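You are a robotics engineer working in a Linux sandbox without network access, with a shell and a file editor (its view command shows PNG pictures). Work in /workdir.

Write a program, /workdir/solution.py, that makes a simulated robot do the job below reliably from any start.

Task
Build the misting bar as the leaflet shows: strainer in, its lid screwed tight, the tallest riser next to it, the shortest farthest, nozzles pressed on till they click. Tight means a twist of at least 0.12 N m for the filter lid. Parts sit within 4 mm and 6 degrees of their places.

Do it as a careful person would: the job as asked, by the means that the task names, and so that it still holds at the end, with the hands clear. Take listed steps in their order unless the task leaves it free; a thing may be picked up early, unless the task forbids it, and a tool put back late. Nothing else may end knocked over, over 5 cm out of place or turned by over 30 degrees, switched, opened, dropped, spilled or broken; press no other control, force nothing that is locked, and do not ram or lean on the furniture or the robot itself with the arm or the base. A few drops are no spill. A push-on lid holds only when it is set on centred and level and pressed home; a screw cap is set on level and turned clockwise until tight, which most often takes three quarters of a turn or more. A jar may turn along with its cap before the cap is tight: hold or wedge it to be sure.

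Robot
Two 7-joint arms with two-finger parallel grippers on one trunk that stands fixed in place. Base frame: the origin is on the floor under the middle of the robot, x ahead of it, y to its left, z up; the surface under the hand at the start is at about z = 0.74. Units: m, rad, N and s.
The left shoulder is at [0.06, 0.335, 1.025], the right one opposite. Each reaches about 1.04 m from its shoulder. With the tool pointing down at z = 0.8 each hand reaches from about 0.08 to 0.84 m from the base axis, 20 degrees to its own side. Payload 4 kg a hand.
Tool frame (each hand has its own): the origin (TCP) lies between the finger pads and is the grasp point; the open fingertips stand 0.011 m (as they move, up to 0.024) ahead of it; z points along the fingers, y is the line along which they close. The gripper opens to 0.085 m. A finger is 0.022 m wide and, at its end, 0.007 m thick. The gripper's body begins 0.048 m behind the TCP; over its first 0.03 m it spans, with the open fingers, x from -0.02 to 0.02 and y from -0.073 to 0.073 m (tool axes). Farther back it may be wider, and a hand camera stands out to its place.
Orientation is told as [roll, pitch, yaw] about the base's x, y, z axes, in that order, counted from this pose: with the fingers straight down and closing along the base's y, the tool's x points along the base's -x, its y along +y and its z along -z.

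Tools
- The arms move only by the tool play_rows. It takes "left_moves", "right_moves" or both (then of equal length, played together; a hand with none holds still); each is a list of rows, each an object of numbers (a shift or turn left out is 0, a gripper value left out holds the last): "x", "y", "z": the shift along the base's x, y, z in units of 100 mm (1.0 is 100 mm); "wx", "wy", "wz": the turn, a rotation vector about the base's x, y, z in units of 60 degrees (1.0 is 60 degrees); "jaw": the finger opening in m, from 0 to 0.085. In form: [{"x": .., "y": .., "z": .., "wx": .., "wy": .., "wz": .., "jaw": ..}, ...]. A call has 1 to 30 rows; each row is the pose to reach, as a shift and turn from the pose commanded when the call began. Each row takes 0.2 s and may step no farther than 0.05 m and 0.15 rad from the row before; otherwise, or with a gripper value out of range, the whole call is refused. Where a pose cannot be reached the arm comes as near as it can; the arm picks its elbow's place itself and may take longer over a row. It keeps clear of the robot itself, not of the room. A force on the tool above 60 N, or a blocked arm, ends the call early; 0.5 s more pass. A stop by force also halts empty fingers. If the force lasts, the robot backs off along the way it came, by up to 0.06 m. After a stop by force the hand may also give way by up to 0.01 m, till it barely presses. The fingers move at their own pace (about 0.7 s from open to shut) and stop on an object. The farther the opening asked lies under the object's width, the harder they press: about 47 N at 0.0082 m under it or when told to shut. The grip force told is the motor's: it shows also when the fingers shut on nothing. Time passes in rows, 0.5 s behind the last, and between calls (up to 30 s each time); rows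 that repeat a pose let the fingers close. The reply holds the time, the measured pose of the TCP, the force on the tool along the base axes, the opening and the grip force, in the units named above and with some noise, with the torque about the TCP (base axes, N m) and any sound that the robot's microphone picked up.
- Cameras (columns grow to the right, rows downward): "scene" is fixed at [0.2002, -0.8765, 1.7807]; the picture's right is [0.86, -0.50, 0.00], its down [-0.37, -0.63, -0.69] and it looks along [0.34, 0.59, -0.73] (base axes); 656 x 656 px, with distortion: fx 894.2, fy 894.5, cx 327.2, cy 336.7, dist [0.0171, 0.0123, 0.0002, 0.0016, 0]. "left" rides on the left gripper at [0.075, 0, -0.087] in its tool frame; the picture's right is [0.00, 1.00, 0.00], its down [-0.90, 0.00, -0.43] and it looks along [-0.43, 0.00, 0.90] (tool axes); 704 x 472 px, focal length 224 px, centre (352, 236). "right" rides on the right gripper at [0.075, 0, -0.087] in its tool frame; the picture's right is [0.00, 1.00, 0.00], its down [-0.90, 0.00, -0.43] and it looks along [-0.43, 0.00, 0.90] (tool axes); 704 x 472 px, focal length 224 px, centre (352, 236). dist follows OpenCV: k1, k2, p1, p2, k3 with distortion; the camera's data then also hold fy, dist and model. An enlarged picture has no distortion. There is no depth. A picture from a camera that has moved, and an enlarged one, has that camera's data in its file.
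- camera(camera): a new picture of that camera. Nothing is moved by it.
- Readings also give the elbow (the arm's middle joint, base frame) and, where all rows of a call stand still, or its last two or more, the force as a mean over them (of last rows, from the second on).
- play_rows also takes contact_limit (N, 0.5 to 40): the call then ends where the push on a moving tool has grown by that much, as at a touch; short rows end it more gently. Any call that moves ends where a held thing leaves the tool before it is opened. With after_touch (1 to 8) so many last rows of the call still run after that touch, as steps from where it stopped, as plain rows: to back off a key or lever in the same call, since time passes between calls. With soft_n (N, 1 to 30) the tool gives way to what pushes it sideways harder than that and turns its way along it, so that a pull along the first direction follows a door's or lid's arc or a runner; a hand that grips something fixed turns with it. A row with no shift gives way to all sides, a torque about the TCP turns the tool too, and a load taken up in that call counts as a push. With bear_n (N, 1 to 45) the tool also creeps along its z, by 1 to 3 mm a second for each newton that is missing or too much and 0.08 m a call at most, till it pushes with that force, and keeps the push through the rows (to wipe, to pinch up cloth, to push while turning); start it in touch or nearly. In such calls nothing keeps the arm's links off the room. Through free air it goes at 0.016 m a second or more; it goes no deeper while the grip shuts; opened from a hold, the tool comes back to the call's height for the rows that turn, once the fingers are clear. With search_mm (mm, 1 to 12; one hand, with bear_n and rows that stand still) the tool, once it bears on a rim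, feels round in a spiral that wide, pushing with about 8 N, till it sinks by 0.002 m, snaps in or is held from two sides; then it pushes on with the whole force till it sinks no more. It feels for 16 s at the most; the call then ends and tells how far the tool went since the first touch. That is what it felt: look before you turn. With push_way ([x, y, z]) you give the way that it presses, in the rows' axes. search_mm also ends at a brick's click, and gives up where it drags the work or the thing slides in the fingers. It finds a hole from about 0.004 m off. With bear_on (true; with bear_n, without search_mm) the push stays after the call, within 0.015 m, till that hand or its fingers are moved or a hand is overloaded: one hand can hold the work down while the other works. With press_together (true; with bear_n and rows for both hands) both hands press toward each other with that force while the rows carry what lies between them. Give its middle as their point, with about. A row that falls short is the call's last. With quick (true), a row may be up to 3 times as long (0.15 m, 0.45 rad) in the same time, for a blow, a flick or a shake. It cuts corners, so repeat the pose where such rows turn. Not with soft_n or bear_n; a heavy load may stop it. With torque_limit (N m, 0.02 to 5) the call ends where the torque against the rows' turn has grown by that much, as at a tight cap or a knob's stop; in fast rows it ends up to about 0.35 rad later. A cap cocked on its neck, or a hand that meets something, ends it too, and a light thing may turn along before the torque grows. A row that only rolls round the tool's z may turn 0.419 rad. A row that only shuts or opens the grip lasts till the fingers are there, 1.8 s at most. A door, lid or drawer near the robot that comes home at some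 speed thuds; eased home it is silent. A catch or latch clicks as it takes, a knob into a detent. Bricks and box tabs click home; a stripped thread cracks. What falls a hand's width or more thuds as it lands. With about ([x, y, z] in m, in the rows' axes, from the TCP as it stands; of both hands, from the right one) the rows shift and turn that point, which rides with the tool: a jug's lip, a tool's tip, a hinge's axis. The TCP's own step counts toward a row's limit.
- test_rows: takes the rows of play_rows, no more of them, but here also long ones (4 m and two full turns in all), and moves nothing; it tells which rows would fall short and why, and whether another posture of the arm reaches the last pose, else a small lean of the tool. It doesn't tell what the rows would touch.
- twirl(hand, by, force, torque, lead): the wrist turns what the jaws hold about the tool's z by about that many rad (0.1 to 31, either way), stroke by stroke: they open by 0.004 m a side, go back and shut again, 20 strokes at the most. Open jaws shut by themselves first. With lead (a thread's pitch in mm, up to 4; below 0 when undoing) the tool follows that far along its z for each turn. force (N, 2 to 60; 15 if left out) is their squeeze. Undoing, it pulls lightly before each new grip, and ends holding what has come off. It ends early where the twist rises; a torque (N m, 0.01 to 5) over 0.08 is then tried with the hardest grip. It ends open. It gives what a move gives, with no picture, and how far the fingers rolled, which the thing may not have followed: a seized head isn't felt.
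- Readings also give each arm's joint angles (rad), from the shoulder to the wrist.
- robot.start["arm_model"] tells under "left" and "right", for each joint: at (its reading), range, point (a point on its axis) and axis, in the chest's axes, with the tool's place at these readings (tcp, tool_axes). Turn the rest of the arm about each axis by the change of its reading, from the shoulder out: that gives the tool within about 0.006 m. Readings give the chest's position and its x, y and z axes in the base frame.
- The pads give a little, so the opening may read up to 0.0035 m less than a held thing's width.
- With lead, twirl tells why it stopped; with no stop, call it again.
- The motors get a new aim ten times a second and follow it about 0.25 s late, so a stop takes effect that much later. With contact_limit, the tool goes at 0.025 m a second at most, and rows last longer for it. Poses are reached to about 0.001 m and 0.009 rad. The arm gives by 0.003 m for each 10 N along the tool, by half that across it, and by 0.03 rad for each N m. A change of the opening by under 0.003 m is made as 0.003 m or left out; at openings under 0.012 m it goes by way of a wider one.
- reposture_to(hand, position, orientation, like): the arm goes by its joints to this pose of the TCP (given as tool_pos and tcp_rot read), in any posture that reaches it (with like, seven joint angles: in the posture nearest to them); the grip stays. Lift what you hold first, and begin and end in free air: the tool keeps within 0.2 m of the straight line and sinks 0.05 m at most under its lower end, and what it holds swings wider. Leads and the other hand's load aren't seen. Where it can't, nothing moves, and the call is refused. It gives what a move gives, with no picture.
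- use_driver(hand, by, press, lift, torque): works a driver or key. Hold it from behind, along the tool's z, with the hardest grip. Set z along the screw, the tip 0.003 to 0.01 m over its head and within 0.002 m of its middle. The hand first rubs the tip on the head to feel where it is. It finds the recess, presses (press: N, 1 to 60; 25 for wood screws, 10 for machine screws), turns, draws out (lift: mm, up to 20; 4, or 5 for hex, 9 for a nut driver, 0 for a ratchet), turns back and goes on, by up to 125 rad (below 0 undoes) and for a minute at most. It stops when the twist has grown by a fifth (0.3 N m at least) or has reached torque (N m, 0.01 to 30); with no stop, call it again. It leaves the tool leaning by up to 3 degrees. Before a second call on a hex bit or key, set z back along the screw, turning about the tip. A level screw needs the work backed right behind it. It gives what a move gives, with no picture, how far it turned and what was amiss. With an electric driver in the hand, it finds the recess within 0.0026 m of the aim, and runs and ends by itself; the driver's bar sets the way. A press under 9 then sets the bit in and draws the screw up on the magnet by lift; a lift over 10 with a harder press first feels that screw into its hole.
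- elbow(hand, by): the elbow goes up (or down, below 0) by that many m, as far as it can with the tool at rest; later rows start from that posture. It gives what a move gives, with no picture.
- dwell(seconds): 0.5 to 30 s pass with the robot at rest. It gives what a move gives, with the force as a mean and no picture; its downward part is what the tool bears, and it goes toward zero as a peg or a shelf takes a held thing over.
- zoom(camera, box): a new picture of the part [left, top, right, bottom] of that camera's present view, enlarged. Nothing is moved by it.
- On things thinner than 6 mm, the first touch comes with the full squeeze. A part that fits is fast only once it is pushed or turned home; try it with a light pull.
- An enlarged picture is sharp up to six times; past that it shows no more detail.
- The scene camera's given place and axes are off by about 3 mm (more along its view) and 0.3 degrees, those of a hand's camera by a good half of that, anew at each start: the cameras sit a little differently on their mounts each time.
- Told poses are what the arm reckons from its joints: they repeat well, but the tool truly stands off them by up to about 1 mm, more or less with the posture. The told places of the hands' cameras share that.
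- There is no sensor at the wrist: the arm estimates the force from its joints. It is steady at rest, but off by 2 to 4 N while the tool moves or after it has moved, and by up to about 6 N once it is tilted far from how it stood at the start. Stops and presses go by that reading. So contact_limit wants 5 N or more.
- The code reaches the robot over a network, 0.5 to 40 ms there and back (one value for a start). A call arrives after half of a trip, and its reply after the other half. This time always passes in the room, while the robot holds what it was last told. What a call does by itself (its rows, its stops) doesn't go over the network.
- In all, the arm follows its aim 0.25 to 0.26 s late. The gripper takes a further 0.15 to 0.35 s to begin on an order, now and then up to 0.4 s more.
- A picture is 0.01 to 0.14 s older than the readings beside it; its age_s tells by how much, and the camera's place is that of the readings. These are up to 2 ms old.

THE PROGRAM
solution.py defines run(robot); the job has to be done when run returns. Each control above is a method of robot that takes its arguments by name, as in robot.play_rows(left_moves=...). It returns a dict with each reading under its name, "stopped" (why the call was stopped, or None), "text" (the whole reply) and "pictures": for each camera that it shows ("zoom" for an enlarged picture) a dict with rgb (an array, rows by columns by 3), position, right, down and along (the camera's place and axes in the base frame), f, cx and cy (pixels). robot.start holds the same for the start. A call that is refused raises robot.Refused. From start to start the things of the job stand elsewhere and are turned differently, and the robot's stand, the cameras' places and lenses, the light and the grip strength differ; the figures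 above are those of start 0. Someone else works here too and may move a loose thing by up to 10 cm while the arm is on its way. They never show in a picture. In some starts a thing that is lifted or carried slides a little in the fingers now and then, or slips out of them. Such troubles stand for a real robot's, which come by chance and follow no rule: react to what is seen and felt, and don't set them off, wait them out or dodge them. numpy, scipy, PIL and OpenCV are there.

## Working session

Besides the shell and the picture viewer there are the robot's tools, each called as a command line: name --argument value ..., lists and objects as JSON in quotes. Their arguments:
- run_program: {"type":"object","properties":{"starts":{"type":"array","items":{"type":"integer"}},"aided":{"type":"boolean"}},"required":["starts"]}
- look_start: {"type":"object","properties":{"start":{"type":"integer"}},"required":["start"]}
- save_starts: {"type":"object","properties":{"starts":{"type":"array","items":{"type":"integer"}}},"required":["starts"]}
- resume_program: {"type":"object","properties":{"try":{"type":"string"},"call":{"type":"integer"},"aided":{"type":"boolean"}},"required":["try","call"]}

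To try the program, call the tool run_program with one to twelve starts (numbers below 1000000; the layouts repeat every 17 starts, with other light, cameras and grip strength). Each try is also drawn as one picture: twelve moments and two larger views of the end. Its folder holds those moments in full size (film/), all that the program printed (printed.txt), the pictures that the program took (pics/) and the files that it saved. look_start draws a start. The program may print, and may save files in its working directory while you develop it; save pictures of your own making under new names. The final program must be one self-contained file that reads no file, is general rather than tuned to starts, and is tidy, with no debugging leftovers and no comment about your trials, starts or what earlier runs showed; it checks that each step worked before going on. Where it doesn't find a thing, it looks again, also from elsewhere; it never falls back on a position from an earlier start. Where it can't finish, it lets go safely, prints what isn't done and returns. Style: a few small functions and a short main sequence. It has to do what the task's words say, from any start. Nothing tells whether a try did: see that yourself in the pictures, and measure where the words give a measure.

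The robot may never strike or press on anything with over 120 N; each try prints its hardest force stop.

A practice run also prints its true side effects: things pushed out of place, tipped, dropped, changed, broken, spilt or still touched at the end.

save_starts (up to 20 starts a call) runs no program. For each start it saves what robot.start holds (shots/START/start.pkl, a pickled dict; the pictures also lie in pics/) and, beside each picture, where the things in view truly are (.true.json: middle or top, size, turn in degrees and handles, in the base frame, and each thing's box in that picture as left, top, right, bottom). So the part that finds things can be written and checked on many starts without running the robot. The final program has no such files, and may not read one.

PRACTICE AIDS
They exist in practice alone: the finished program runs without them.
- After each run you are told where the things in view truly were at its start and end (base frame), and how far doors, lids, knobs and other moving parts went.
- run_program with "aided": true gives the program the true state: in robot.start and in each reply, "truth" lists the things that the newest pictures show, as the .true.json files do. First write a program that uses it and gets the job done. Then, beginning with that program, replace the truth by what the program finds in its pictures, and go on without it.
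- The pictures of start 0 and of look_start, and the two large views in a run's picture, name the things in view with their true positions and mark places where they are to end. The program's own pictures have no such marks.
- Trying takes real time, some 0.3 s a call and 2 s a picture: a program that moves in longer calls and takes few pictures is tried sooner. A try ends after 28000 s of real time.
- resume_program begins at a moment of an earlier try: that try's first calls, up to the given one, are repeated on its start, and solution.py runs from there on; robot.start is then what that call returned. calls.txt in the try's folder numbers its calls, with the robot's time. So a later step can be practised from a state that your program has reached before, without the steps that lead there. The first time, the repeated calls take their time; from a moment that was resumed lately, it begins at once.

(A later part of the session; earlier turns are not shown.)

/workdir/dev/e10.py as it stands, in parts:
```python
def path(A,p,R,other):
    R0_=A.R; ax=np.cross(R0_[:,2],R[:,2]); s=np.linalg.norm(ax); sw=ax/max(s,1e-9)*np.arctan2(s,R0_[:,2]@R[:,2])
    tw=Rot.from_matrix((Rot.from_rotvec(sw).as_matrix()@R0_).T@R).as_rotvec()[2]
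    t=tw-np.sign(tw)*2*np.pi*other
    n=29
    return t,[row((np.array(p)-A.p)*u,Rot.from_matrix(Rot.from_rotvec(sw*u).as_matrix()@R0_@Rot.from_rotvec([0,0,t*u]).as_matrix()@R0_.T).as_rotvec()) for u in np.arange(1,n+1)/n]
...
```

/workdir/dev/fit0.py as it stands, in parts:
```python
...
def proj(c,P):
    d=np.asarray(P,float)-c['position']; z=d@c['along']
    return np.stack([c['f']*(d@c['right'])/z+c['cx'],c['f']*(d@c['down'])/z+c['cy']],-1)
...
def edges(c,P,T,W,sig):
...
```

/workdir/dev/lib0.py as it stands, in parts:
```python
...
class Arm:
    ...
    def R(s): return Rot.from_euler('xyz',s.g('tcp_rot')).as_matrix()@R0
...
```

run_program --starts '[9,10,11,12,13,14,15,16]' --aided true

```text
start 9: the program ran to its end; ended at 17 s after 12 calls; force stops 0; side effects: none; picture: runs/015_start9/film.png
truly, at the start (base frame, m): strainer middle [0.585, 0.156, 0.778], turned -29.0 degrees; tall riser middle [0.68, -0.217, 0.827], turned -90.0 degrees; medium riser middle [0.74, -0.217, 0.812], turned -90.0 degrees; short riser middle [0.62, -0.217, 0.797], turned -90.0 degrees; filter lid middle [0.705, 0.337, 0.767], turned 166.0 degrees; mist nozzle middle [0.56, -0.229, 0.763], turned 105.0 degrees; mist nozzle middle [0.69, -0.292, 0.766], turned -90.0 degrees; mist nozzle middle [0.771, -0.309, 0.763], turned -11.0 degrees; mist manifold middle [0.68, 0.0, 0.789], turned -90.0 degrees; green potting board middle [0.67, -0.002, 0.76], turned -90.0 degrees
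truly, at the end (base frame, m): strainer middle [0.585, 0.156, 0.778], turned -29.0 degrees; tall riser middle [0.68, -0.217, 0.827], turned -90.0 degrees; medium riser middle [0.74, -0.217, 0.812], turned -90.0 degrees; short riser middle [0.62, -0.217, 0.797], turned -90.0 degrees; filter lid middle [0.705, 0.337, 0.767], turned 166.0 degrees; mist nozzle middle [0.56, -0.229, 0.763], turned 105.0 degrees; mist nozzle middle [0.69, -0.292, 0.766], turned -90.0 degrees; mist nozzle middle [0.771, -0.309, 0.763], turned -11.0 degrees; mist manifold middle [0.68, 0.0, 0.789], turned -90.0 degrees; green potting board middle [0.67, -0.002, 0.76], turned -90.0 degrees

start 10: the program ran to its end; ended at 17 s after 12 calls; force stops 0; side effects: none; picture: runs/015_start10/film.png
truly, at the start (base frame, m): strainer middle [0.613, 0.233, 0.778], turned -109.0 degrees; tall riser middle [0.68, -0.217, 0.827], turned -90.0 degrees; medium riser middle [0.74, -0.217, 0.812], turned -90.0 degrees; short riser middle [0.62, -0.217, 0.797], turned -90.0 degrees; filter lid middle [0.733, 0.31, 0.769], turned 149.0 degrees; mist nozzle middle [0.596, -0.263, 0.762], turned -131.0 degrees; mist nozzle middle [0.692, -0.31, 0.762], turned 51.0 degrees; mist nozzle middle [0.786, -0.284, 0.762], turned 50.0 degrees; mist manifold middle [0.68, 0.0, 0.789], turned -90.0 degrees; green potting board middle [0.67, -0.002, 0.76], turned -90.0 degrees
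truly, at the end (base frame, m): strainer middle [0.613, 0.233, 0.778], turned -109.0 degrees; tall riser middle [0.68, -0.217, 0.827], turned -90.0 degrees; medium riser middle [0.74, -0.217, 0.812], turned -90.0 degrees; short riser middle [0.62, -0.217, 0.797], turned -90.0 degrees; filter lid middle [0.733, 0.31, 0.769], turned 149.0 degrees; mist nozzle middle [0.596, -0.263, 0.762], turned -131.0 degrees; mist nozzle middle [0.692, -0.31, 0.762], turned 51.0 degrees; mist nozzle middle [0.786, -0.284, 0.762], turned 50.0 degrees; mist manifold middle [0.68, 0.0, 0.789], turned -90.0 degrees; green potting board middle [0.67, -0.002, 0.76], turned -90.0 degrees

start 11: the program ran to its end; ended at 18 s after 12 calls; force stops 0; side effects: none; picture: runs/015_start11/film.png
truly, at the start (base frame, m): strainer middle [0.65, 0.249, 0.778], turned -175.0 degrees; tall riser middle [0.68, -0.217, 0.827], turned -90.0 degrees; medium riser middle [0.74, -0.217, 0.812], turned -90.0 degrees; short riser middle [0.62, -0.217, 0.797], turned -90.0 degrees; filter lid middle [0.782, 0.293, 0.769], turned -69.0 degrees; mist nozzle middle [0.637, -0.274, 0.762], turned -51.0 degrees; mist nozzle middle [0.629, -0.379, 0.751], turned -144.0 degrees; mist nozzle middle [0.732, -0.343, 0.75], turned -83.0 degrees; mist manifold middle [0.68, 0.0, 0.789], turned -90.0 degrees
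truly, at the end (base frame, m): strainer middle [0.65, 0.249, 0.778], turned -175.0 degrees; tall riser middle [0.68, -0.217, 0.827], turned -90.0 degrees; medium riser middle [0.74, -0.217, 0.812], turned -90.0 degrees; short riser middle [0.62, -0.217, 0.797], turned -90.0 degrees; filter lid middle [0.782, 0.293, 0.769], turned -69.0 degrees; mist nozzle middle [0.637, -0.274, 0.762], turned -51.0 degrees; mist nozzle middle [0.629, -0.379, 0.751], turned -144.0 degrees; mist nozzle middle [0.732, -0.343, 0.75], turned -83.0 degrees; mist manifold middle [0.68, 0.0, 0.789], turned -90.0 degrees; green potting board middle [0.67, -0.002, 0.76], turned -90.0 degrees

start 12: the program ran to its end; ended at 17 s after 12 calls; force stops 0; side effects: none; picture: runs/015_start12/film.png
truly, at the start (base frame, m): strainer middle [0.563, 0.203, 0.778], turned -28.0 degrees; tall riser middle [0.68, -0.217, 0.827], turned -90.0 degrees; medium riser middle [0.74, -0.217, 0.812], turned -90.0 degrees; short riser middle [0.62, -0.217, 0.797], turned -90.0 degrees; filter lid middle [0.702, 0.237, 0.769], turned -172.0 degrees; mist nozzle middle [0.583, -0.291, 0.762], turned 47.0 degrees; mist nozzle middle [0.662, -0.253, 0.762], turned 161.0 degrees; mist nozzle middle [0.773, -0.326, 0.762], turned 123.0 degrees; mist manifold middle [0.68, 0.0, 0.789], turned -90.0 degrees
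truly, at the end (base frame, m): strainer middle [0.563, 0.203, 0.778], turned -28.0 degrees; tall riser middle [0.68, -0.217, 0.827], turned -90.0 degrees; medium riser middle [0.74, -0.217, 0.812], turned -90.0 degrees; short riser middle [0.62, -0.217, 0.797], turned -90.0 degrees; filter lid middle [0.702, 0.237, 0.769], turned -172.0 degrees; mist nozzle middle [0.583, -0.291, 0.762], turned 47.0 degrees; mist nozzle middle [0.662, -0.253, 0.762], turned 161.0 degrees; mist nozzle middle [0.773, -0.326, 0.762], turned 123.0 degrees; mist manifold middle [0.68, 0.0, 0.789], turned -90.0 degrees; green potting board middle [0.67, -0.002, 0.76], turned -90.0 degrees

start 13: the program ran to its end; ended at 17 s after 12 calls; force stops 0; side effects: none; picture: runs/015_start13/film.png
truly, at the start (base frame, m): strainer middle [0.664, 0.252, 0.778], turned -169.0 degrees; tall riser middle [0.68, -0.217, 0.827], turned -90.0 degrees; medium riser middle [0.74, -0.217, 0.812], turned -90.0 degrees; short riser middle [0.62, -0.217, 0.797], turned -90.0 degrees; filter lid middle [0.783, 0.287, 0.769], turned -124.0 degrees; mist nozzle middle [0.663, -0.314, 0.762], turned -73.0 degrees; mist nozzle middle [0.714, -0.277, 0.762], turned -105.0 degrees; mist nozzle middle [0.788, -0.368, 0.75], turned -70.0 degrees; mist manifold middle [0.68, 0.0, 0.789], turned -90.0 degrees
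truly, at the end (base frame, m): strainer middle [0.664, 0.252, 0.778], turned -169.0 degrees; tall riser middle [0.68, -0.217, 0.827], turned -90.0 degrees; medium riser middle [0.74, -0.217, 0.812], turned -90.0 degrees; short riser middle [0.62, -0.217, 0.797], turned -90.0 degrees; filter lid middle [0.783, 0.287, 0.769], turned -124.0 degrees; mist nozzle middle [0.663, -0.314, 0.762], turned -73.0 degrees; mist nozzle middle [0.714, -0.277, 0.762], turned -105.0 degrees; mist nozzle middle [0.788, -0.368, 0.75], turned -70.0 degrees; mist manifold middle [0.68, 0.0, 0.789], turned -90.0 degrees; green potting board middle [0.67, -0.002, 0.76], turned -90.0 degrees

start 14: the program ran to its end; ended at 17 s after 13 calls; force stops 0; side effects: none; picture: runs/015_start14/film.png
truly, at the start (base frame, m): strainer middle [0.454, 0.253, 0.754], turned -97.0 degrees; tall riser middle [0.63, -0.167, 0.827], turned -90.0 degrees; medium riser middle [0.69, -0.167, 0.812], turned -90.0 degrees; short riser middle [0.57, -0.167, 0.797], turned -90.0 degrees; filter lid middle [0.687, 0.302, 0.769], turned -23.0 degrees; mist nozzle middle [0.567, -0.207, 0.762], turned -23.0 degrees; mist nozzle middle [0.71, -0.299, 0.751], turned 100.0 degrees; mist nozzle middle [0.79, -0.217, 0.751], turned -153.0 degrees; mist manifold middle [0.63, 0.05, 0.789], turned -90.0 degrees; green potting board middle [0.62, 0.048, 0.76], turned -90.0 degrees
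truly, at the end (base frame, m): strainer middle [0.454, 0.253, 0.754], turned -97.0 degrees; tall riser middle [0.63, -0.167, 0.827], turned -90.0 degrees; medium riser middle [0.69, -0.167, 0.812], turned -90.0 degrees; short riser middle [0.57, -0.167, 0.797], turned -90.0 degrees; filter lid middle [0.687, 0.302, 0.769], turned -23.0 degrees; mist nozzle middle [0.567, -0.207, 0.762], turned -23.0 degrees; mist nozzle middle [0.71, -0.299, 0.751], turned 100.0 degrees; mist nozzle middle [0.79, -0.217, 0.751], turned -153.0 degrees; mist manifold middle [0.63, 0.05, 0.789], turned -90.0 degrees; green potting board middle [0.62, 0.048, 0.76], turned -90.0 degrees; misting bar leaflet middle [0.881, 0.066, 0.873], turned -91.0 degrees

start 15: the program ran to its end; ended at 17 s after 13 calls; force stops 0; side effects: none; picture: runs/015_start15/film.png
truly, at the start (base frame, m): strainer middle [0.587, 0.225, 0.778], turned -173.0 degrees; tall riser middle [0.63, -0.267, 0.827], turned -90.0 degrees; medium riser middle [0.69, -0.267, 0.812], turned -90.0 degrees; short riser middle [0.57, -0.267, 0.797], turned -90.0 degrees; filter lid middle [0.678, 0.25, 0.769], turned 28.0 degrees; mist nozzle middle [0.56, -0.373, 0.762], turned -174.0 degrees; mist nozzle middle [0.665, -0.417, 0.75], turned -74.0 degrees; mist nozzle middle [0.771, -0.311, 0.75], turned 3.0 degrees; mist manifold middle [0.63, -0.05, 0.789], turned -90.0 degrees; green potting board middle [0.62, -0.052, 0.76], turned -90.0 degrees
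truly, at the end (base frame, m): strainer middle [0.587, 0.225, 0.778], turned -173.0 degrees; tall riser middle [0.63, -0.267, 0.827], turned -90.0 degrees; medium riser middle [0.69, -0.267, 0.812], turned -90.0 degrees; short riser middle [0.57, -0.267, 0.797], turned -90.0 degrees; filter lid middle [0.678, 0.25, 0.769], turned 28.0 degrees; mist nozzle middle [0.56, -0.373, 0.762], turned -174.0 degrees; mist nozzle middle [0.665, -0.417, 0.75], turned -74.0 degrees; mist nozzle middle [0.771, -0.311, 0.75], turned 3.0 degrees; mist manifold middle [0.63, -0.05, 0.789], turned -90.0 degrees; green potting board middle [0.62, -0.052, 0.76], turned -90.0 degrees; misting bar leaflet middle [0.882, -0.112, 0.873], turned -91.0 degrees

start 16: the program ran to its end; ended at 17 s after 12 calls; force stops 0; side effects: none; picture: runs/015_start16/film.png
truly, at the start (base frame, m): strainer middle [0.552, 0.201, 0.778], turned -139.0 degrees; tall riser middle [0.68, -0.217, 0.827], turned -90.0 degrees; medium riser middle [0.74, -0.217, 0.812], turned -90.0 degrees; short riser middle [0.62, -0.217, 0.797], turned -90.0 degrees; filter lid middle [0.71, 0.273, 0.769], turned -62.0 degrees; mist nozzle middle [0.638, -0.261, 0.762], turned -53.0 degrees; mist nozzle middle [0.682, -0.272, 0.762], turned 146.0 degrees; mist nozzle middle [0.798, -0.275, 0.762], turned 3.0 degrees; mist manifold middle [0.68, -0.001, 0.789], turned -90.0 degrees; green potting board middle [0.67, -0.002, 0.76], turned -90.0 degrees
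truly, at the end (base frame, m): strainer middle [0.552, 0.201, 0.778], turned -139.0 degrees; tall riser middle [0.68, -0.217, 0.827], turned -90.0 degrees; medium riser middle [0.74, -0.217, 0.812], turned -90.0 degrees; short riser middle [0.62, -0.217, 0.797], turned -90.0 degrees; filter lid middle [0.71, 0.273, 0.769], turned -62.0 degrees; mist nozzle middle [0.638, -0.261, 0.762], turned -53.0 degrees; mist nozzle middle [0.682, -0.272, 0.762], turned 146.0 degrees; mist nozzle middle [0.798, -0.275, 0.762], turned 3.0 degrees; mist manifold middle [0.68, -0.001, 0.789], turned -90.0 degrees; green potting board middle [0.67, -0.002, 0.76], turned -90.0 degrees
```

```bash
cd /workdir
cat > dev/data.py <<'E'
import pickle,glob,numpy as np,cv2
from PIL import Image
def ov(s): return pickle.load(open(f'/workdir/runs/{"014" if s<9 else "015"}_start{s}/ov.pkl','rb'))
def sheet(ims,cols,w=None,out='/tmp/a.png'):
    ims=[np.asarray(i) for i in ims]
    ims=[np.dstack([np.clip(i*255,0,255).astype(np.uint8)]*3) if i.ndim==2 else i for i in ims]
    if w: ims=[cv2.resize(i,(w,int(i.shape[0]*w/i.shape[1])),interpolation=cv2.INTER_AREA) for i in ims]
    h=max(i.shape[0] for i in ims); w=max(i.shape[1] for i in ims)
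    S=np.zeros((h*((len(ims)-1)//cols+1),w*cols,3),np.uint8)
    for k,i in enumerate(ims): S[k//cols*h:k//cols*h+i.shape[0],k%cols*w:k%cols*w+i.shape[1]]=i
    Image.fromarray(S).save(out)
E
cat > /tmp/v.py <<'E'
import sys; sys.path.insert(0,'/workdir/dev')
from data import *
ims=[]
for s in range(17):
    o=ov(s)
    for z in o['right']['zooms']:
        if 'nozzle' in z['truth']['name']:
            r=z['rgb']; ims.append(r[76:396,192:512])
sheet(ims,9,160)
E
python3 /tmp/v.py
```

```text
(no output)
```

View /tmp/a.png

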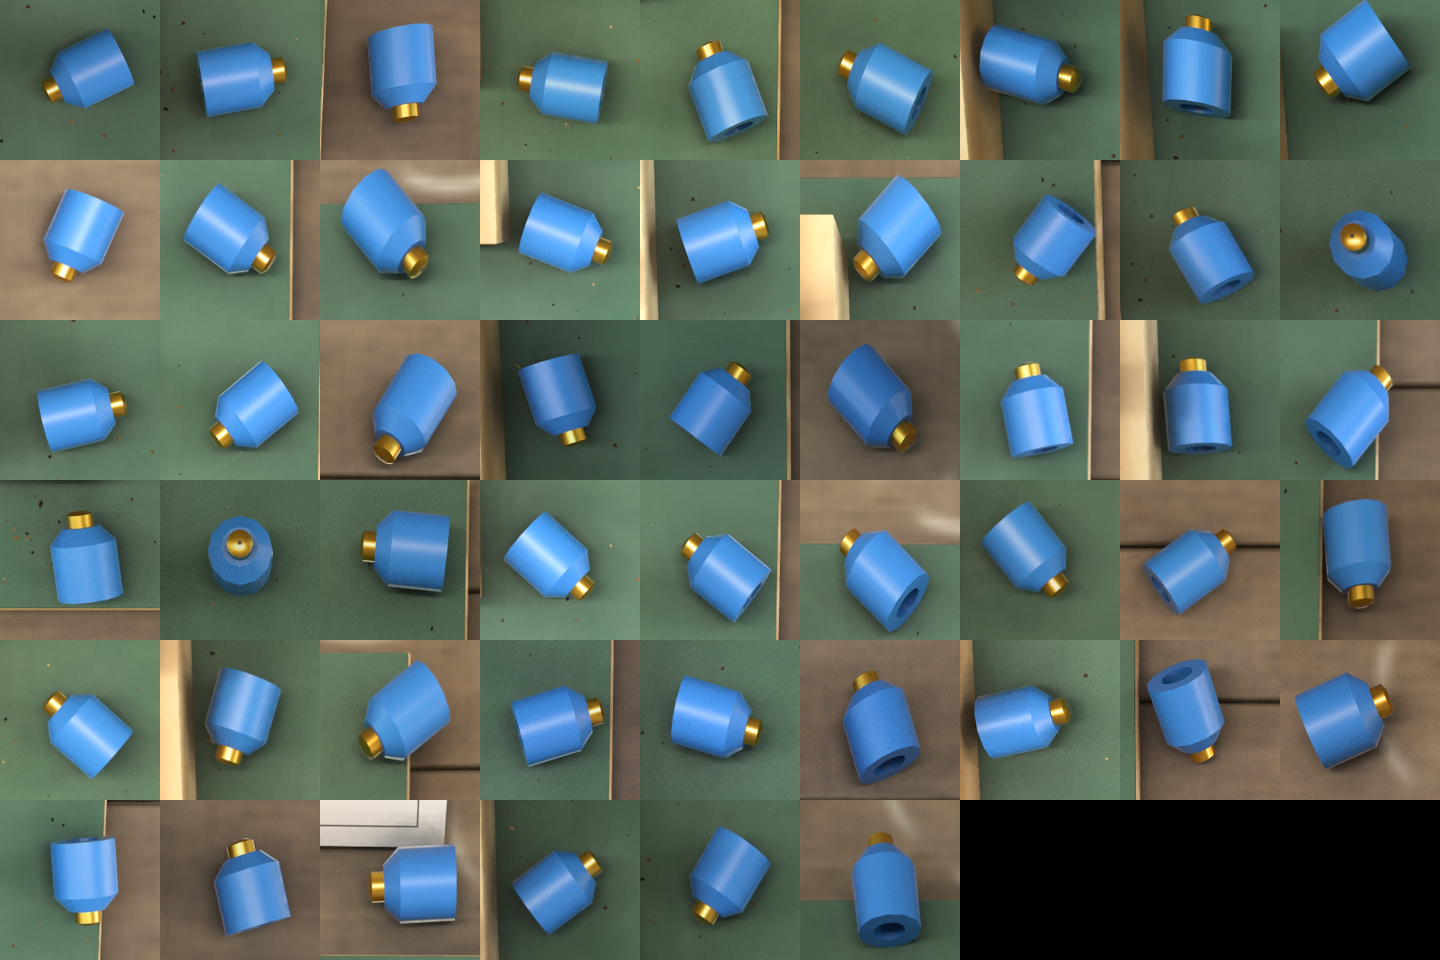

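```bash
cd /workdir; cat > /tmp/v.py <<'E'
import sys; sys.path.insert(0,'/workdir/dev')
from data import *
ims=[];r2=[]
for s in (0,1,2,5,8,9,13,14,16):
    o=ov(s)
    for z in o['left']['zooms']:
        ims.append(z['rgb'][:,116:588])
    for z in o['right']['zooms']:
        if 'tall' in z['truth']['name']: r2.append(z['rgb'][:,116:588])
sheet(ims+r2,9,165)
E
python3 /tmp/v.py
```

```text
(no output)
```

View /tmp/a.png

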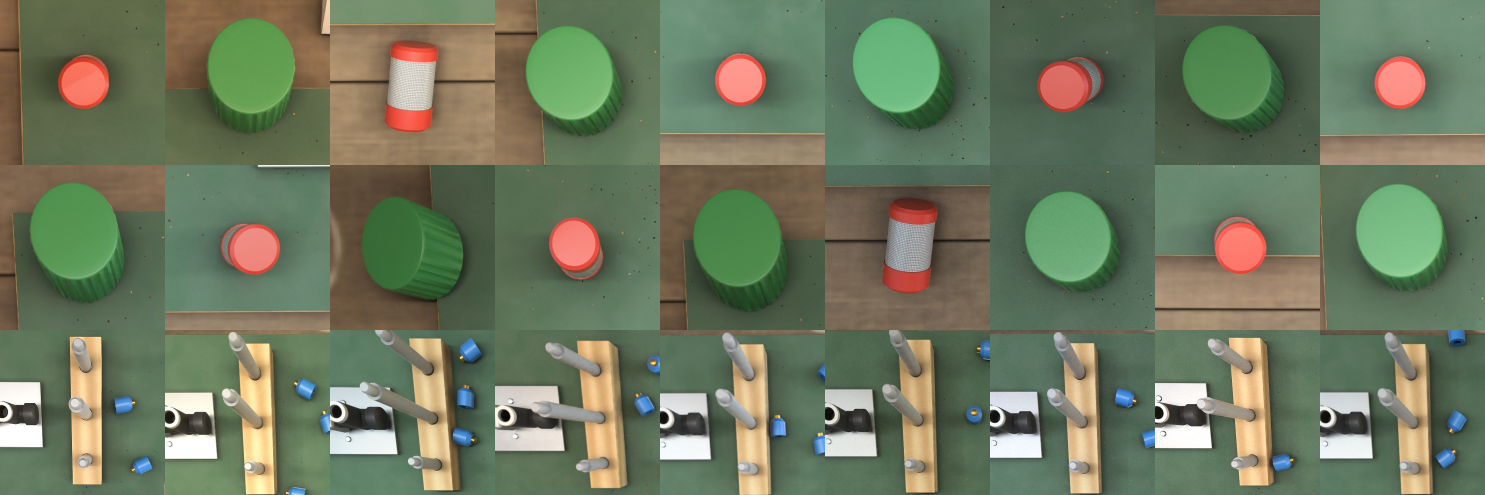

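```bash
cd /workdir; cat > /tmp/v.py <<'E'
import sys; sys.path.insert(0,'/workdir/dev')
from data import *
from fit0 import proj
np.set_printoptions(precision=2,suppress=True,linewidth=200)
D={}
def add(k,c,P):
    u=proj(c,np.array(P,float)); 
    if 3<u[0]<700 and 3<u[1]<290:
        x,y=int(u[0]),int(u[1]); D.setdefault(k,[]).append(c['rgb'][y,x].astype(float))
for s in range(17):
    o=ov(s); T=o['left']['truth']+o['right']['truth']
    M=np.array([t for t in T if t['name']=='mist manifold'][0]['centre']); M[2]=0
    for side,c in o.items():
        for d in ((-.09,0),(.08,0),(-.09,-.1),(.08,.1),(-.06,.1)): add('board',c,M+[*d,.752])
        for d in ((-.2,0),(-.17,.1),(-.2,-.2),(0,.45),(0,-.45),(.1,.42),(.15,-.45)): add('table',c,M+[*d,.74])
        for d in ((-.037,0),(.037,0),(-.037,-.1),(.037,.12)): add('plate',c,M+[*d,.754])
        for d in ((-.085,-.217),(.085,-.217),(-.03,-.217)): add('rack',c,M+[*d,.78])
        for t in c['truth']:
            P=np.array(t['centre'])
            if t['name']=='filter lid': add('lidtop',c,P+[0,0,.017]); add('lidside',c,P+.025*(c['position']-P)*[1,1,0]/np.linalg.norm((c['position']-P)[:2]))
            if t['name']=='strainer' and t['tilt']==0: add('red',c,P+[0,0,.026])
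            if t['name']=='mist nozzle' and side=='right': add('blue',c,P+[0,0,.0])
            if 'riser' in t['name']and side=='right': add('riser',c,P+[0,0,.02])
        for u in ((200,400),(500,400),(350,440),(245,300),(460,300)): D.setdefault('hand',[]).append(c['rgb'][u[1],u[0]].astype(float))
for k,v in D.items():
    v=np.array(v); s=v.sum(1); r,g,b=(v/s[:,None]).T
    q=lambda a:np.percentile(a,[0,5,50,95,100])
    print(f'{k:8s}',len(v),'mean',q(s/3).round(),'r-b',q(r-b),'2g-r-b',q(2*g-r-b),'g-r',q(g-r))
E
python3 /tmp/v.py
```

```text
board    170 mean [ 81.  91. 115. 136. 144.] r-b [-0.07 -0.04 -0.01  0.03  0.08] 2g-r-b [0.12 0.14 0.16 0.18 0.19] g-r [0.04 0.06 0.08 0.1  0.11]
table    173 mean [ 63.  92. 127. 163. 189.] r-b [-0.01  0.07  0.12  0.17  0.22] 2g-r-b [-0.03 -0.01  0.01  0.02  0.04] g-r [-0.11 -0.09 -0.06 -0.03  0.01]
plate    136 mean [159. 178. 233. 255. 255.] r-b [-0.05 -0.03  0.01  0.03  0.07] 2g-r-b [-0.01 -0.    0.    0.02  0.03] g-r [-0.04 -0.02 -0.    0.02  0.03]
rack     102 mean [116. 159. 209. 236. 242.] r-b [0.04 0.07 0.12 0.19 0.21] 2g-r-b [0.01 0.02 0.04 0.08 0.09] g-r [-0.09 -0.08 -0.04 -0.    0.  ]
red      25 mean [120. 139. 174. 198. 206.] r-b [0.12 0.15 0.2  0.31 0.39] 2g-r-b [-0.31 -0.28 -0.17 -0.12 -0.12] g-r [-0.35 -0.29 -0.19 -0.13 -0.12]
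lidtop   18 mean [ 85.  97. 119. 163. 165.] r-b [-0.04 -0.04  0.    0.03  0.06] 2g-r-b [0.24 0.24 0.38 0.46 0.46] g-r [0.12 0.14 0.18 0.23 0.23]
lidside  22 mean [41. 47. 60. 79. 81.] r-b [-0.04 -0.03 -0.01  0.02  0.06] 2g-r-b [0.34 0.39 0.45 0.51 0.53] g-r [0.17 0.19 0.23 0.26 0.27]
hand     170 mean [ 23.  34.  73. 198. 237.] r-b [-0.06 -0.05  0.02  0.09  0.18] 2g-r-b [-0.05 -0.02 -0.    0.01  0.04] g-r [-0.1  -0.04 -0.01  0.02  0.03]
riser    51 mean [106. 116. 148. 210. 228.] r-b [-0.01 -0.01  0.02  0.05  0.08] 2g-r-b [-0.    0.    0.01  0.03  0.04] g-r [-0.02 -0.02 -0.    0.01  0.01]
blue     51 mean [124. 129. 161. 194. 204.] r-b [-0.34 -0.33 -0.25 -0.17  0.14] 2g-r-b [-0.04 -0.03 -0.01  0.01  0.03] g-r [-0.06  0.08  0.11  0.17  0.17]
```

```bash
mkdir -p /workdir/src; cd /workdir; cat > src/a_head.py <<'E'
"""Builds the misting bar: strainer, filter lid, three risers and three nozzles."""
from dataclasses import dataclass, replace
from functools import cached_property

import cv2
import numpy as np
from scipy.spatial.transform import Rotation

MM = 1e-3
X, Y, Z = np.eye(3)
TABLE_Z, BOARD_Z, RACK_Z = 0.740, 0.752, 0.780


class Trouble(Exception):
    """A step did not go as planned."""


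# ---------------------------------------------------------------- geometry

def unit(v):
    return v / np.maximum(np.linalg.norm(v, axis=-1, keepdims=True), 1e-12)


def turn(rotvec):
    return Rotation.from_rotvec(rotvec).as_matrix()


def angle(a, b):
    return np.arctan2(np.linalg.norm(np.cross(a, b)), a @ b)


def swing(a, b):
    """Rotation vector of the shortest turn that takes direction a to direction b."""
    return unit(np.cross(a, b) + 1e-9 * np.cross(a, [0.6, 0.7, 0.4])) * angle(a, b)


def around(count):
    return np.arange(count) * 2 * np.pi / count


@dataclass(frozen=True, eq=False)
class Pose:
    """A frame: its origin p and its axes, the columns of R."""
    p: np.ndarray
    R: np.ndarray

    def __matmul__(self, other):
        return Pose(self.place(other.p), self.R @ other.R)

    def __add__(self, shift):
        return Pose(self.p + shift, self.R)

    def place(self, points):
        return self.p + np.asarray(points) @ self.R.T

    def inverse(self):
        return Pose(-self.p @ self.R, self.R.T)


@dataclass(frozen=True, eq=False)
class Shape:
    """A body of revolution: its section as (radius, height over the foot) in mm."""
    name: str
    colour: str
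    section: tuple

    @cached_property
    def corners(self):
        return np.array(self.section) * MM

    @cached_property
    def radius(self):
        return self.corners[:, 0].max()

    @cached_property
    def length(self):
        return self.corners[:, 1].max()

    @cached_property
    def raster(self):
        """The inside of the section in cells of 0.1 mm, with an empty border."""
        cells = np.zeros((round(self.length * 1e4) + 3, round(self.radius * 1e4) + 3), np.uint8)
        cv2.fillPoly(cells, [np.round(self.corners * 1e4 + [0, 1]).astype(np.int32)], 1)
        return cv2.erode(cells, np.ones((3, 3), np.uint8))

    def contains(self, points):
        row = np.clip(points[..., 2] * 1e4 + 1.5, 0, self.raster.shape[0] - 1)
        col = np.clip(np.hypot(points[..., 0], points[..., 1]) * 1e4 + 0.5, 0, self.raster.shape[1] - 1)
        return self.raster[row.astype(int), col.astype(int)] > 0


def riser(name, length):
    return Shape(name, "grey", ((0, 0), (7.45, 0), (7.45, length - 12), (5, length - 12),
                                (5, length - 2), (3.5, length), (0, length)))


STRAINER = Shape("strainer", "red", ((0, 0), (12.5, 0), (14.4, 2), (14.4, 8), (13.8, 8.2), (13.8, 37.8),
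                                     (14.4, 38), (14.4, 50), (12.5, 52), (0, 52)))
LID = Shape("filter lid", "lid", ((0, 31), (20.5, 31), (20.5, 0), (25.3, 0), (25.3, 32.5), (24, 34), (0, 34)))
NOZZLE = Shape("nozzle", "blue", ((0, 12), (5.3, 12), (5.3, 0), (10.4, 0), (10.4, 18), (6, 23.5), (4, 23.5),
                                  (4, 28), (0, 28)))
RISERS = riser("tall riser", 142), riser("medium riser", 112), riser("short riser", 82)
BOWL = Shape("bowl", "", ((15.1, 0), (20.1, 0), (20.1, 38), (15.1, 38)))
PORT = Shape("port", "", ((7.7, 0), (11.7, 0), (11.7, 19.5), (11.7, 23.5), (7.7, 23.5), (7.7, 19.5)))


@dataclass(frozen=True, eq=False)
class Part:
    """A shape in its place. The lowest `hidden` metres of it are out of sight."""
    shape: Shape
    foot: np.ndarray
    axis: np.ndarray
    hidden: float = -1.0
    score: float = 0.0

    def at(self, height):
        return self.foot + height * self.axis

    @property
    def middle(self):
        """The middle of what is in sight."""
        return self.at((max(self.hidden, 0) + self.shape.length) / 2)

    @property
    def frame(self):
        return Pose(self.foot, turn(swing(Z, self.axis)))

    def moved(self, pose):
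        return replace(self, foot=pose.place(self.foot), axis=pose.R @ self.axis)

    def shifted(self, shift):
        return replace(self, foot=self.foot + shift)

    def surface(self):
        r, z, a = np.broadcast_arrays(*self.shape.corners.T[..., None], around(12))
        return self.frame.place(np.stack([r * np.cos(a), r * np.sin(a), z], -1).reshape(-1, 3))


E
cat > src/b_vision.py <<'E'
# ---------------------------------------------------------------- pictures

def ramp(value, low, high):
    return np.clip((value - low) / (high - low), 0, 1)


class Picture:
    def __init__(self, data):
        self.rgb = data["rgb"].astype(np.float32)
        self.eye = np.array(data["position"])
        self.axes = np.array([data["right"], data["down"], data["along"]])
        self.f, self.centre = data["f"], np.array([data["cx"], data["cy"]])

    def project(self, points):
        local = (points - self.eye) @ self.axes.T
        return self.centre + self.f * local[..., :2] / np.maximum(local[..., 2:], MM)

    def pixel(self, point):
        """The width in metres that a pixel covers at this point."""
        return max((point - self.eye) @ self.axes[2], MM) / self.f

    def sample(self, image, points):
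        """The image's values at a 2-d array of points, NaN outside it."""
        where = (self.project(points) - 0.5).astype(np.float32)
        return cv2.remap(image, where, None, cv2.INTER_LINEAR, borderValue=(np.nan,) * 4)

    @cached_property
    def tone(self):
        return cv2.GaussianBlur(np.sqrt(self.rgb), (0, 0), 1.0)

    @cached_property
    def colours(self):
        """For each colour that matters, how much every pixel looks like it, from 0 to 1."""
        total = self.rgb.sum(-1) + 10
        r, g, b = np.moveaxis(self.rgb, -1, 0) / total
        green, warm, light = 2 * g - r - b, r - b, total / 775
        plain = ramp(green, 0.11, 0.06)
        return {"board": 1 - plain, "lid": ramp(green, 0.18, 0.25), "red": ramp(green, -0.05, -0.11),
                "blue": ramp(warm, -0.09, -0.16), "light": light * plain,
                "grey": plain * ramp(abs(warm), 0.2, 0.0) * ramp(light, 0.2, 0.35)}


def outline(part, eye):
    """Points on the edges of a part that show from the eye, and the ways across these edges."""
    frame, corners = part.frame, part.shape.corners
    view = frame.inverse().place(eye)
    rows = [(r, z, a, 0, 0, 1) for r, z in corners if r > 0 for a in around(int(16 + 2 * r / MM))]
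    for (r1, z1), (r2, z2) in zip(corners, corners[1:]):
        if z2 - z1 < MM:
            continue
        slope = (r2 - r1) / (z2 - z1)
        cosine = (r1 + slope * (view[2] - z1)) / (np.hypot(*view[:2]) + 1e-9)
        if abs(cosine) < 1:
            rows += [(r1 + slope * (z - z1), z, np.arctan2(view[1], view[0]) + side * np.arccos(cosine), slope, 1, 0)
                     for z in np.arange(z1 + 0.6 * MM, z2, 1.5 * MM) for side in (-1, 1)]
    r, z, a, outward, upward, sideways = np.array(rows).T
    cos, sin = np.cos(a), np.sin(a)
    points = np.c_[r * cos, r * sin, z]
    tangents = np.c_[outward * cos - sideways * sin, outward * sin + sideways * cos, upward]
    sight = unit(view - points)
    rays = points[:, None] + sight[:, None] * np.geomspace(0.3 * MM, 0.15, 40)[:, None]
    shown = (z > part.hidden) & ~part.shape.contains(rays).any(1)
    return frame.place(points[shown]), unit(np.cross(tangents, sight))[shown] @ frame.R.T


def edge_offsets(picture, points, across, reach):
    """How far from each point the picture has its edge, and how clear that edge is."""
    offsets, step = np.linspace(-reach, reach, 21, retstep=True)
    tones = picture.sample(picture.tone, points[:, None] + across[:, None] * offsets[:, None])
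    slope = np.nan_to_num(np.linalg.norm(tones[:, 2:] - tones[:, :-2], axis=-1))
    before, here, after = slope[:, :-2], slope[:, 1:-1], slope[:, 2:]
    peaks = here * ((here > before) & (here >= after)) * np.exp(-2 * (offsets[2:-2] / reach) ** 2)
    best = np.arange(len(points)), peaks.argmax(1)
    fine = 0.5 * (before - after)[best] / np.minimum((before - 2 * here + after)[best], -1e-6)
    span = min(2 * step / picture.pixel(points.mean(0)), 2.5)
    return offsets[2:-2][best[1]] + step * fine.clip(-1, 1), (peaks[best] > 0) * ramp(here[best] / span, 0.05, 0.35)


def fit(guess, pictures, reach=4 * MM, loose=(0.02, 0.02, 0.02, 0.2), rounds=9):
    """Moves a part till its outline lies on the pictures' edges, and scores the match from 0 to 1.

    `loose` tells how far off the guess may be: in x, y, z and in the lean of its axis.
    """
    part, drift = guess, np.zeros(6)
    stiffness = np.diag(1 / np.array([*loose, loose[3], loose[3]]) ** 2)
    for stage in np.minimum(np.linspace(0, 1.3, rounds), 1):
        normal, right, matches = stiffness.copy(), -stiffness @ drift, []
        for picture in pictures:
            pixel = picture.pixel(part.middle)
            width = reach ** (1 - stage) * (4 * pixel) ** stage
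            points, across = outline(part, picture.eye)
            offset, clear = edge_offsets(picture, points, across, width)
            levers = np.c_[across, np.cross(points - part.middle, across)]
            weighted = levers.T * clear / (1 + (4 * offset / width) ** 2) * 40 / len(points) / (width / 4) ** 2
            normal += weighted @ levers
            right += weighted @ offset
            matches.append(np.mean(clear * np.exp(-(offset / max(1.5 * pixel, 0.3 * MM)) ** 2)))
        step = np.linalg.solve(normal, right)
        drift += step
        spin = turn(step[3:])
        part = part.moved(Pose(part.middle + step[:3] - spin @ part.middle, spin))
    return replace(part, score=np.mean(matches))


def best_fit(guesses, pictures, **options):
    """Fits every guess roughly and the most promising ones fully."""
    rough = sorted((fit(g, pictures, rounds=5, **options) for g in guesses), key=lambda p: -p.score)
    return max((fit(p, pictures, **options) for p in rough[:3]), key=lambda p: p.score)


CELL = 2 * MM
GRID = np.stack(np.meshgrid(np.arange(0.2, 1.0, CELL), np.arange(-0.75, 0.75, CELL), indexing="ij"), -1)


def plan_view(pictures, colour, z):
    """A colour's map as it falls on the level z, in the cells of GRID; NaN where no picture shows it."""
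    points = np.dstack([GRID, np.full(GRID.shape[:2], z)])
    return np.fmax.reduce([p.sample(p.colours[colour], points) for p in pictures])


def match(view, inside, outside, yaws, count=1):
    """The places (score, xy, yaw) where the view is high on `inside` and low on `outside`, best first.

    Both are lists of rectangles (x, y, half width in x, half width in y).
    """
    view = np.nan_to_num(view, nan=np.nanmean(view)).astype(np.float32)
    cells = int(max(np.hypot(abs(x) + u, abs(y) + v) for x, y, u, v in outside) / CELL)
    offsets = np.moveaxis(np.mgrid[-cells:cells + 1, -cells:cells + 1], 0, -1) * CELL
    best, best_yaw = np.full(view.shape, -np.inf), np.zeros(view.shape)
    for yaw in yaws:
        local = offsets @ turn(yaw * Z)[:2, :2]
        high, low = (np.max([ramp((box[2:] - abs(local - box[:2])).min(-1), -CELL / 2, CELL / 2) for box in boxes], 0)
                     for boxes in (inside, outside))
        low *= 1 - high
        score = cv2.filter2D(view, -1, high / high.sum() - low / low.sum(), borderType=cv2.BORDER_REPLICATE)
        best_yaw[score > best] = yaw
        best = np.maximum(best, score)
    for _ in range(count):
        cell = np.unravel_index(best.argmax(), best.shape)
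        yield best[cell], GRID[cell], best_yaw[cell]
        best[np.linalg.norm(GRID - GRID[cell], axis=-1) < 0.017] = -np.inf


E
cat > dev/dbg.py <<'E'
import sys,pickle,glob,json,time,numpy as np,cv2
from PIL import Image
sys.path.insert(0,'/workdir/dev')
from data import ov,sheet
np.set_printoptions(precision=3,suppress=True,linewidth=200)
def load(upto='z'):
    import types
    m=types.ModuleType('sol'); sys.modules['sol']=m
    exec(compile(''.join(open(f).read() for f in sorted(glob.glob('/workdir/src/*.py')) if f.split('/')[-1][0]<=upto),'sol','exec'),m.__dict__)
    return m
def overlay(S,pic,parts,crop=None,k=1,size=None):
    im=pic.rgb.astype(np.uint8).copy()
    if k!=1: im=cv2.resize(im,None,fx=k,fy=k,interpolation=cv2.INTER_CUBIC)
    U=[]
    for p in parts:
        u=pic.project(S.outline(p,pic.eye)[0])*k; U.append(u)
        for a in u: cv2.circle(im,(int(a[0]),int(a[1])),1,(255,255,0),-1)
    if crop:
        u=np.vstack(U); c=(u.min(0)+u.max(0))/2; h=(u.max(0)-u.min(0)).max()/2*crop
        im=cv2.getRectSubPix(im,(int(2*h),int(2*h)),(float(c[0]),float(c[1])))
    if size: im=cv2.resize(im,(size,int(size*im.shape[0]/im.shape[1])),interpolation=cv2.INTER_AREA)
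    return im
def label(im,t): cv2.putText(im,t,(2,12),0,.42,(255,255,255),1,cv2.LINE_AA); return im
def runpic(run,name):
    d=json.load(open(f'/workdir/runs/{run}/pics/{name}.json')); d['rgb']=np.array(Image.open(f'/workdir/runs/{run}/pics/{name}.png').convert('RGB')); return d
E
cat > /tmp/v.py <<'E'
import sys; sys.path.insert(0,'/workdir/dev')
from dbg import *
S=load('b'); 
for s in range(17):
    o=ov(s); T=o['left']['truth']+o['right']['truth']
    M=np.array([t for t in T if t['name']=='mist manifold'][0]['centre'])[:2]
    P=[S.Picture(o['left']),S.Picture(o['right'])]
    t0=time.time(); out=[]
    def show(n,r): sc,xy,yaw=r; out.append(f'{n} {sc:.2f} {((xy-M)*1e3).round().astype(int)} {np.degrees(yaw):.1f}')
    b=next(S.match(S.plan_view(P,'board',.752),[(0,0,.13,.33)],[(0,0,.15,.35)],np.radians(np.arange(-10,10.1,1)))); show('board',b)
    for pp in P: show('plate',next(S.match(S.plan_view([pp],'light',.754),[(-.035,0,.01,.14),(.035,0,.01,.14)],[(-.055,0,.01,.16),(.055,0,.01,.16),(-.035,0,.01,.16),(.035,0,.01,.16)],np.radians(np.arange(-10,10.1,2)))))
    show('rack',next(S.match(S.plan_view(P[1:],'light',.78),[(0,0,.095,.02)],[(0,0,.103,.028)],[b[2]])))
    v=S.plan_view(P,'light',.74); v[S.GRID[...,0]<b[1][0]+.1]=0.3
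    show('leaf',next(S.match(v,[(.005,0,.005,.21)],[(0,0,.01,.225)],np.radians(np.arange(-10,10.1,1)))))
    print(s,' | '.join(out),round(time.time()-t0,1))
E
python3 /tmp/v.py
```

```text
0 board 0.72 [-8 -4] 0.0 | plate 0.79 [2 6] 0.0 | plate 0.84 [  2 -12] 0.0 | rack 0.62 [   2 -218] 0.0 | leaf 0.40 [152  16] -2.0 1.9
1 board 0.76 [-12  -2] 0.0 | plate 0.73 [0 8] 0.0 | plate 0.84 [ -2 -10] 0.0 | rack 0.54 [  -2 -218] 0.0 | leaf 0.37 [142  12] 0.0 1.9
2 board 0.75 [-6 -1] 0.0 | plate 0.85 [ 4 11] 0.0 | plate 0.77 [ 6 17] 0.0 | rack 0.48 [   4 -215] 0.0 | leaf 0.43 [156  73] -2.0 1.7
3 board 0.75 [-10  -2] 0.0 | plate 0.70 [ 2 10] 0.0 | plate 0.82 [ 0 -6] 0.0 | rack 0.48 [   0 -216] 0.0 | leaf 0.37 [150 -22] 2.0 1.8
4 board 0.74 [-10  -4] 0.0 | plate 0.76 [-2 10] 0.0 | plate 0.84 [  2 -12] 0.0 | rack 0.52 [   0 -220] 0.0 | leaf 0.36 [140 -42] -1.0 1.7
5 board 0.74 [-10  -1] 0.0 | plate 0.81 [0 9] 0.0 | plate 0.70 [ -2 -13] 0.0 | rack 0.36 [  -2 -217] 0.0 | leaf 0.30 [150  29] -2.0 1.8
6 board 0.75 [-12  -4] 0.0 | plate 0.80 [2 8] 0.0 | plate 0.92 [ -4 -12] 0.0 | rack 0.49 [  -6 -222] 0.0 | leaf 0.41 [146   4] 1.0 1.8
7 board 0.76 [-8 -4] 0.0 | plate 0.80 [2 6] 0.0 | plate 0.86 [  0 -10] 0.0 | rack 0.42 [  -2 -218] 0.0 | leaf 0.38 [146  -8] -2.0 1.8
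8 board 0.72 [-10   0] 0.0 | plate 0.80 [ 2 10] 0.0 | plate 0.81 [-2 -8] 0.0 | rack 0.46 [  -2 -218] 0.0 | leaf 0.37 [  88 -750] 0.0 1.8
9 board 0.73 [-8 -2] 0.0 | plate 0.71 [2 8] 0.0 | plate 0.80 [  2 -10] 0.0 | rack 0.47 [   2 -218] 0.0 | leaf 0.34 [146  -8] 0.0 1.7
10 board 0.74 [-10  -2] 0.0 | plate 0.81 [0 8] 0.0 | plate 0.78 [ -2 -10] 0.0 | rack 0.53 [  -2 -218] 0.0 | leaf 0.40 [150  80] -1.0 1.7
11 board 0.72 [-8 -2] 0.0 | plate 0.72 [2 8] 0.0 | plate 0.68 [ 2 -6] 0.0 | rack 0.40 [   0 -216] 0.0 | leaf 0.34 [156 -34] 3.0 1.8
12 board 0.75 [-10  -2] 0.0 | plate 0.57 [0 8] 0.0 | plate 0.83 [-2 -8] 0.0 | rack 0.47 [  -2 -216] 0.0 | leaf 0.34 [154   4] -1.0 1.7
13 board 0.73 [-12  -2] 0.0 | plate 0.74 [-2  8] 0.0 | plate 0.86 [  0 -10] 0.0 | rack 0.51 [   0 -218] 0.0 | leaf 0.37 [142 -36] 0.0 1.7
14 board 0.77 [-8 -4] 0.0 | plate 0.86 [2 8] 0.0 | plate 0.77 [ 2 -6] 0.0 | rack 0.40 [   2 -214] 0.0 | leaf 0.41 [160  20] -1.0 1.6
15 board 0.73 [-8 -4] 0.0 | plate 0.78 [2 6] 0.0 | plate 0.87 [  0 -14] 0.0 | rack 0.62 [   0 -220] 0.0 | leaf 0.38 [158 -56] -1.0 2.0
16 board 0.73 [-8 -3] 0.0 | plate 0.78 [4 7] 0.0 | plate 0.72 [ 0 -9] 0.0 | rack 0.42 [  -2 -219] 0.0 | leaf 0.30 [146 -17] -2.0 1.8
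```

```bash
cd /workdir; cat > /tmp/v.py <<'E'
import sys; sys.path.insert(0,'/workdir/dev')
from dbg import *
S=load('b'); ims=[]
for s in (8,15):
    o=ov(s); T=o['left']['truth']+o['right']['truth']
    M=np.array([t for t in T if t['name']=='mist manifold'][0]['centre'])[:2]
    print([t for t in T if 'leaf' in t['name']][:1])
    x,y=np.meshgrid(np.arange(.23,-.17,-.001)+M[0],np.arange(.36,-.36,-.001)+M[1],indexing='ij')
    for side in o:
        p=S.Picture(o[side]); im=np.nan_to_num(p.sample(p.rgb,np.dstack([x,y,0*x+.754]))).astype(np.uint8)
        for k in range(-3,4): cv2.line(im,(360+k*100,225),(360+k*100,235),(255,0,0)); 
        for k in range(-1,3): cv2.line(im,(0,230-k*100),(720,230-k*100),(255,0,0)) if k else 0
        cv2.rectangle(im,(360-150,230-45),(360+150,230+45),(255,0,255))
        ims.append(im)
sheet(ims,2)
E
python3 /tmp/v.py
```

```text
[]
[{'name': 'misting bar leaflet', 'centre': [0.882, -0.112, 0.873], 'size': [0.42, 0.193, 0.265], 'yaw': -91.0, 'tilt': 0, 'foot_top_z': [0.74, 1.005]}]
```

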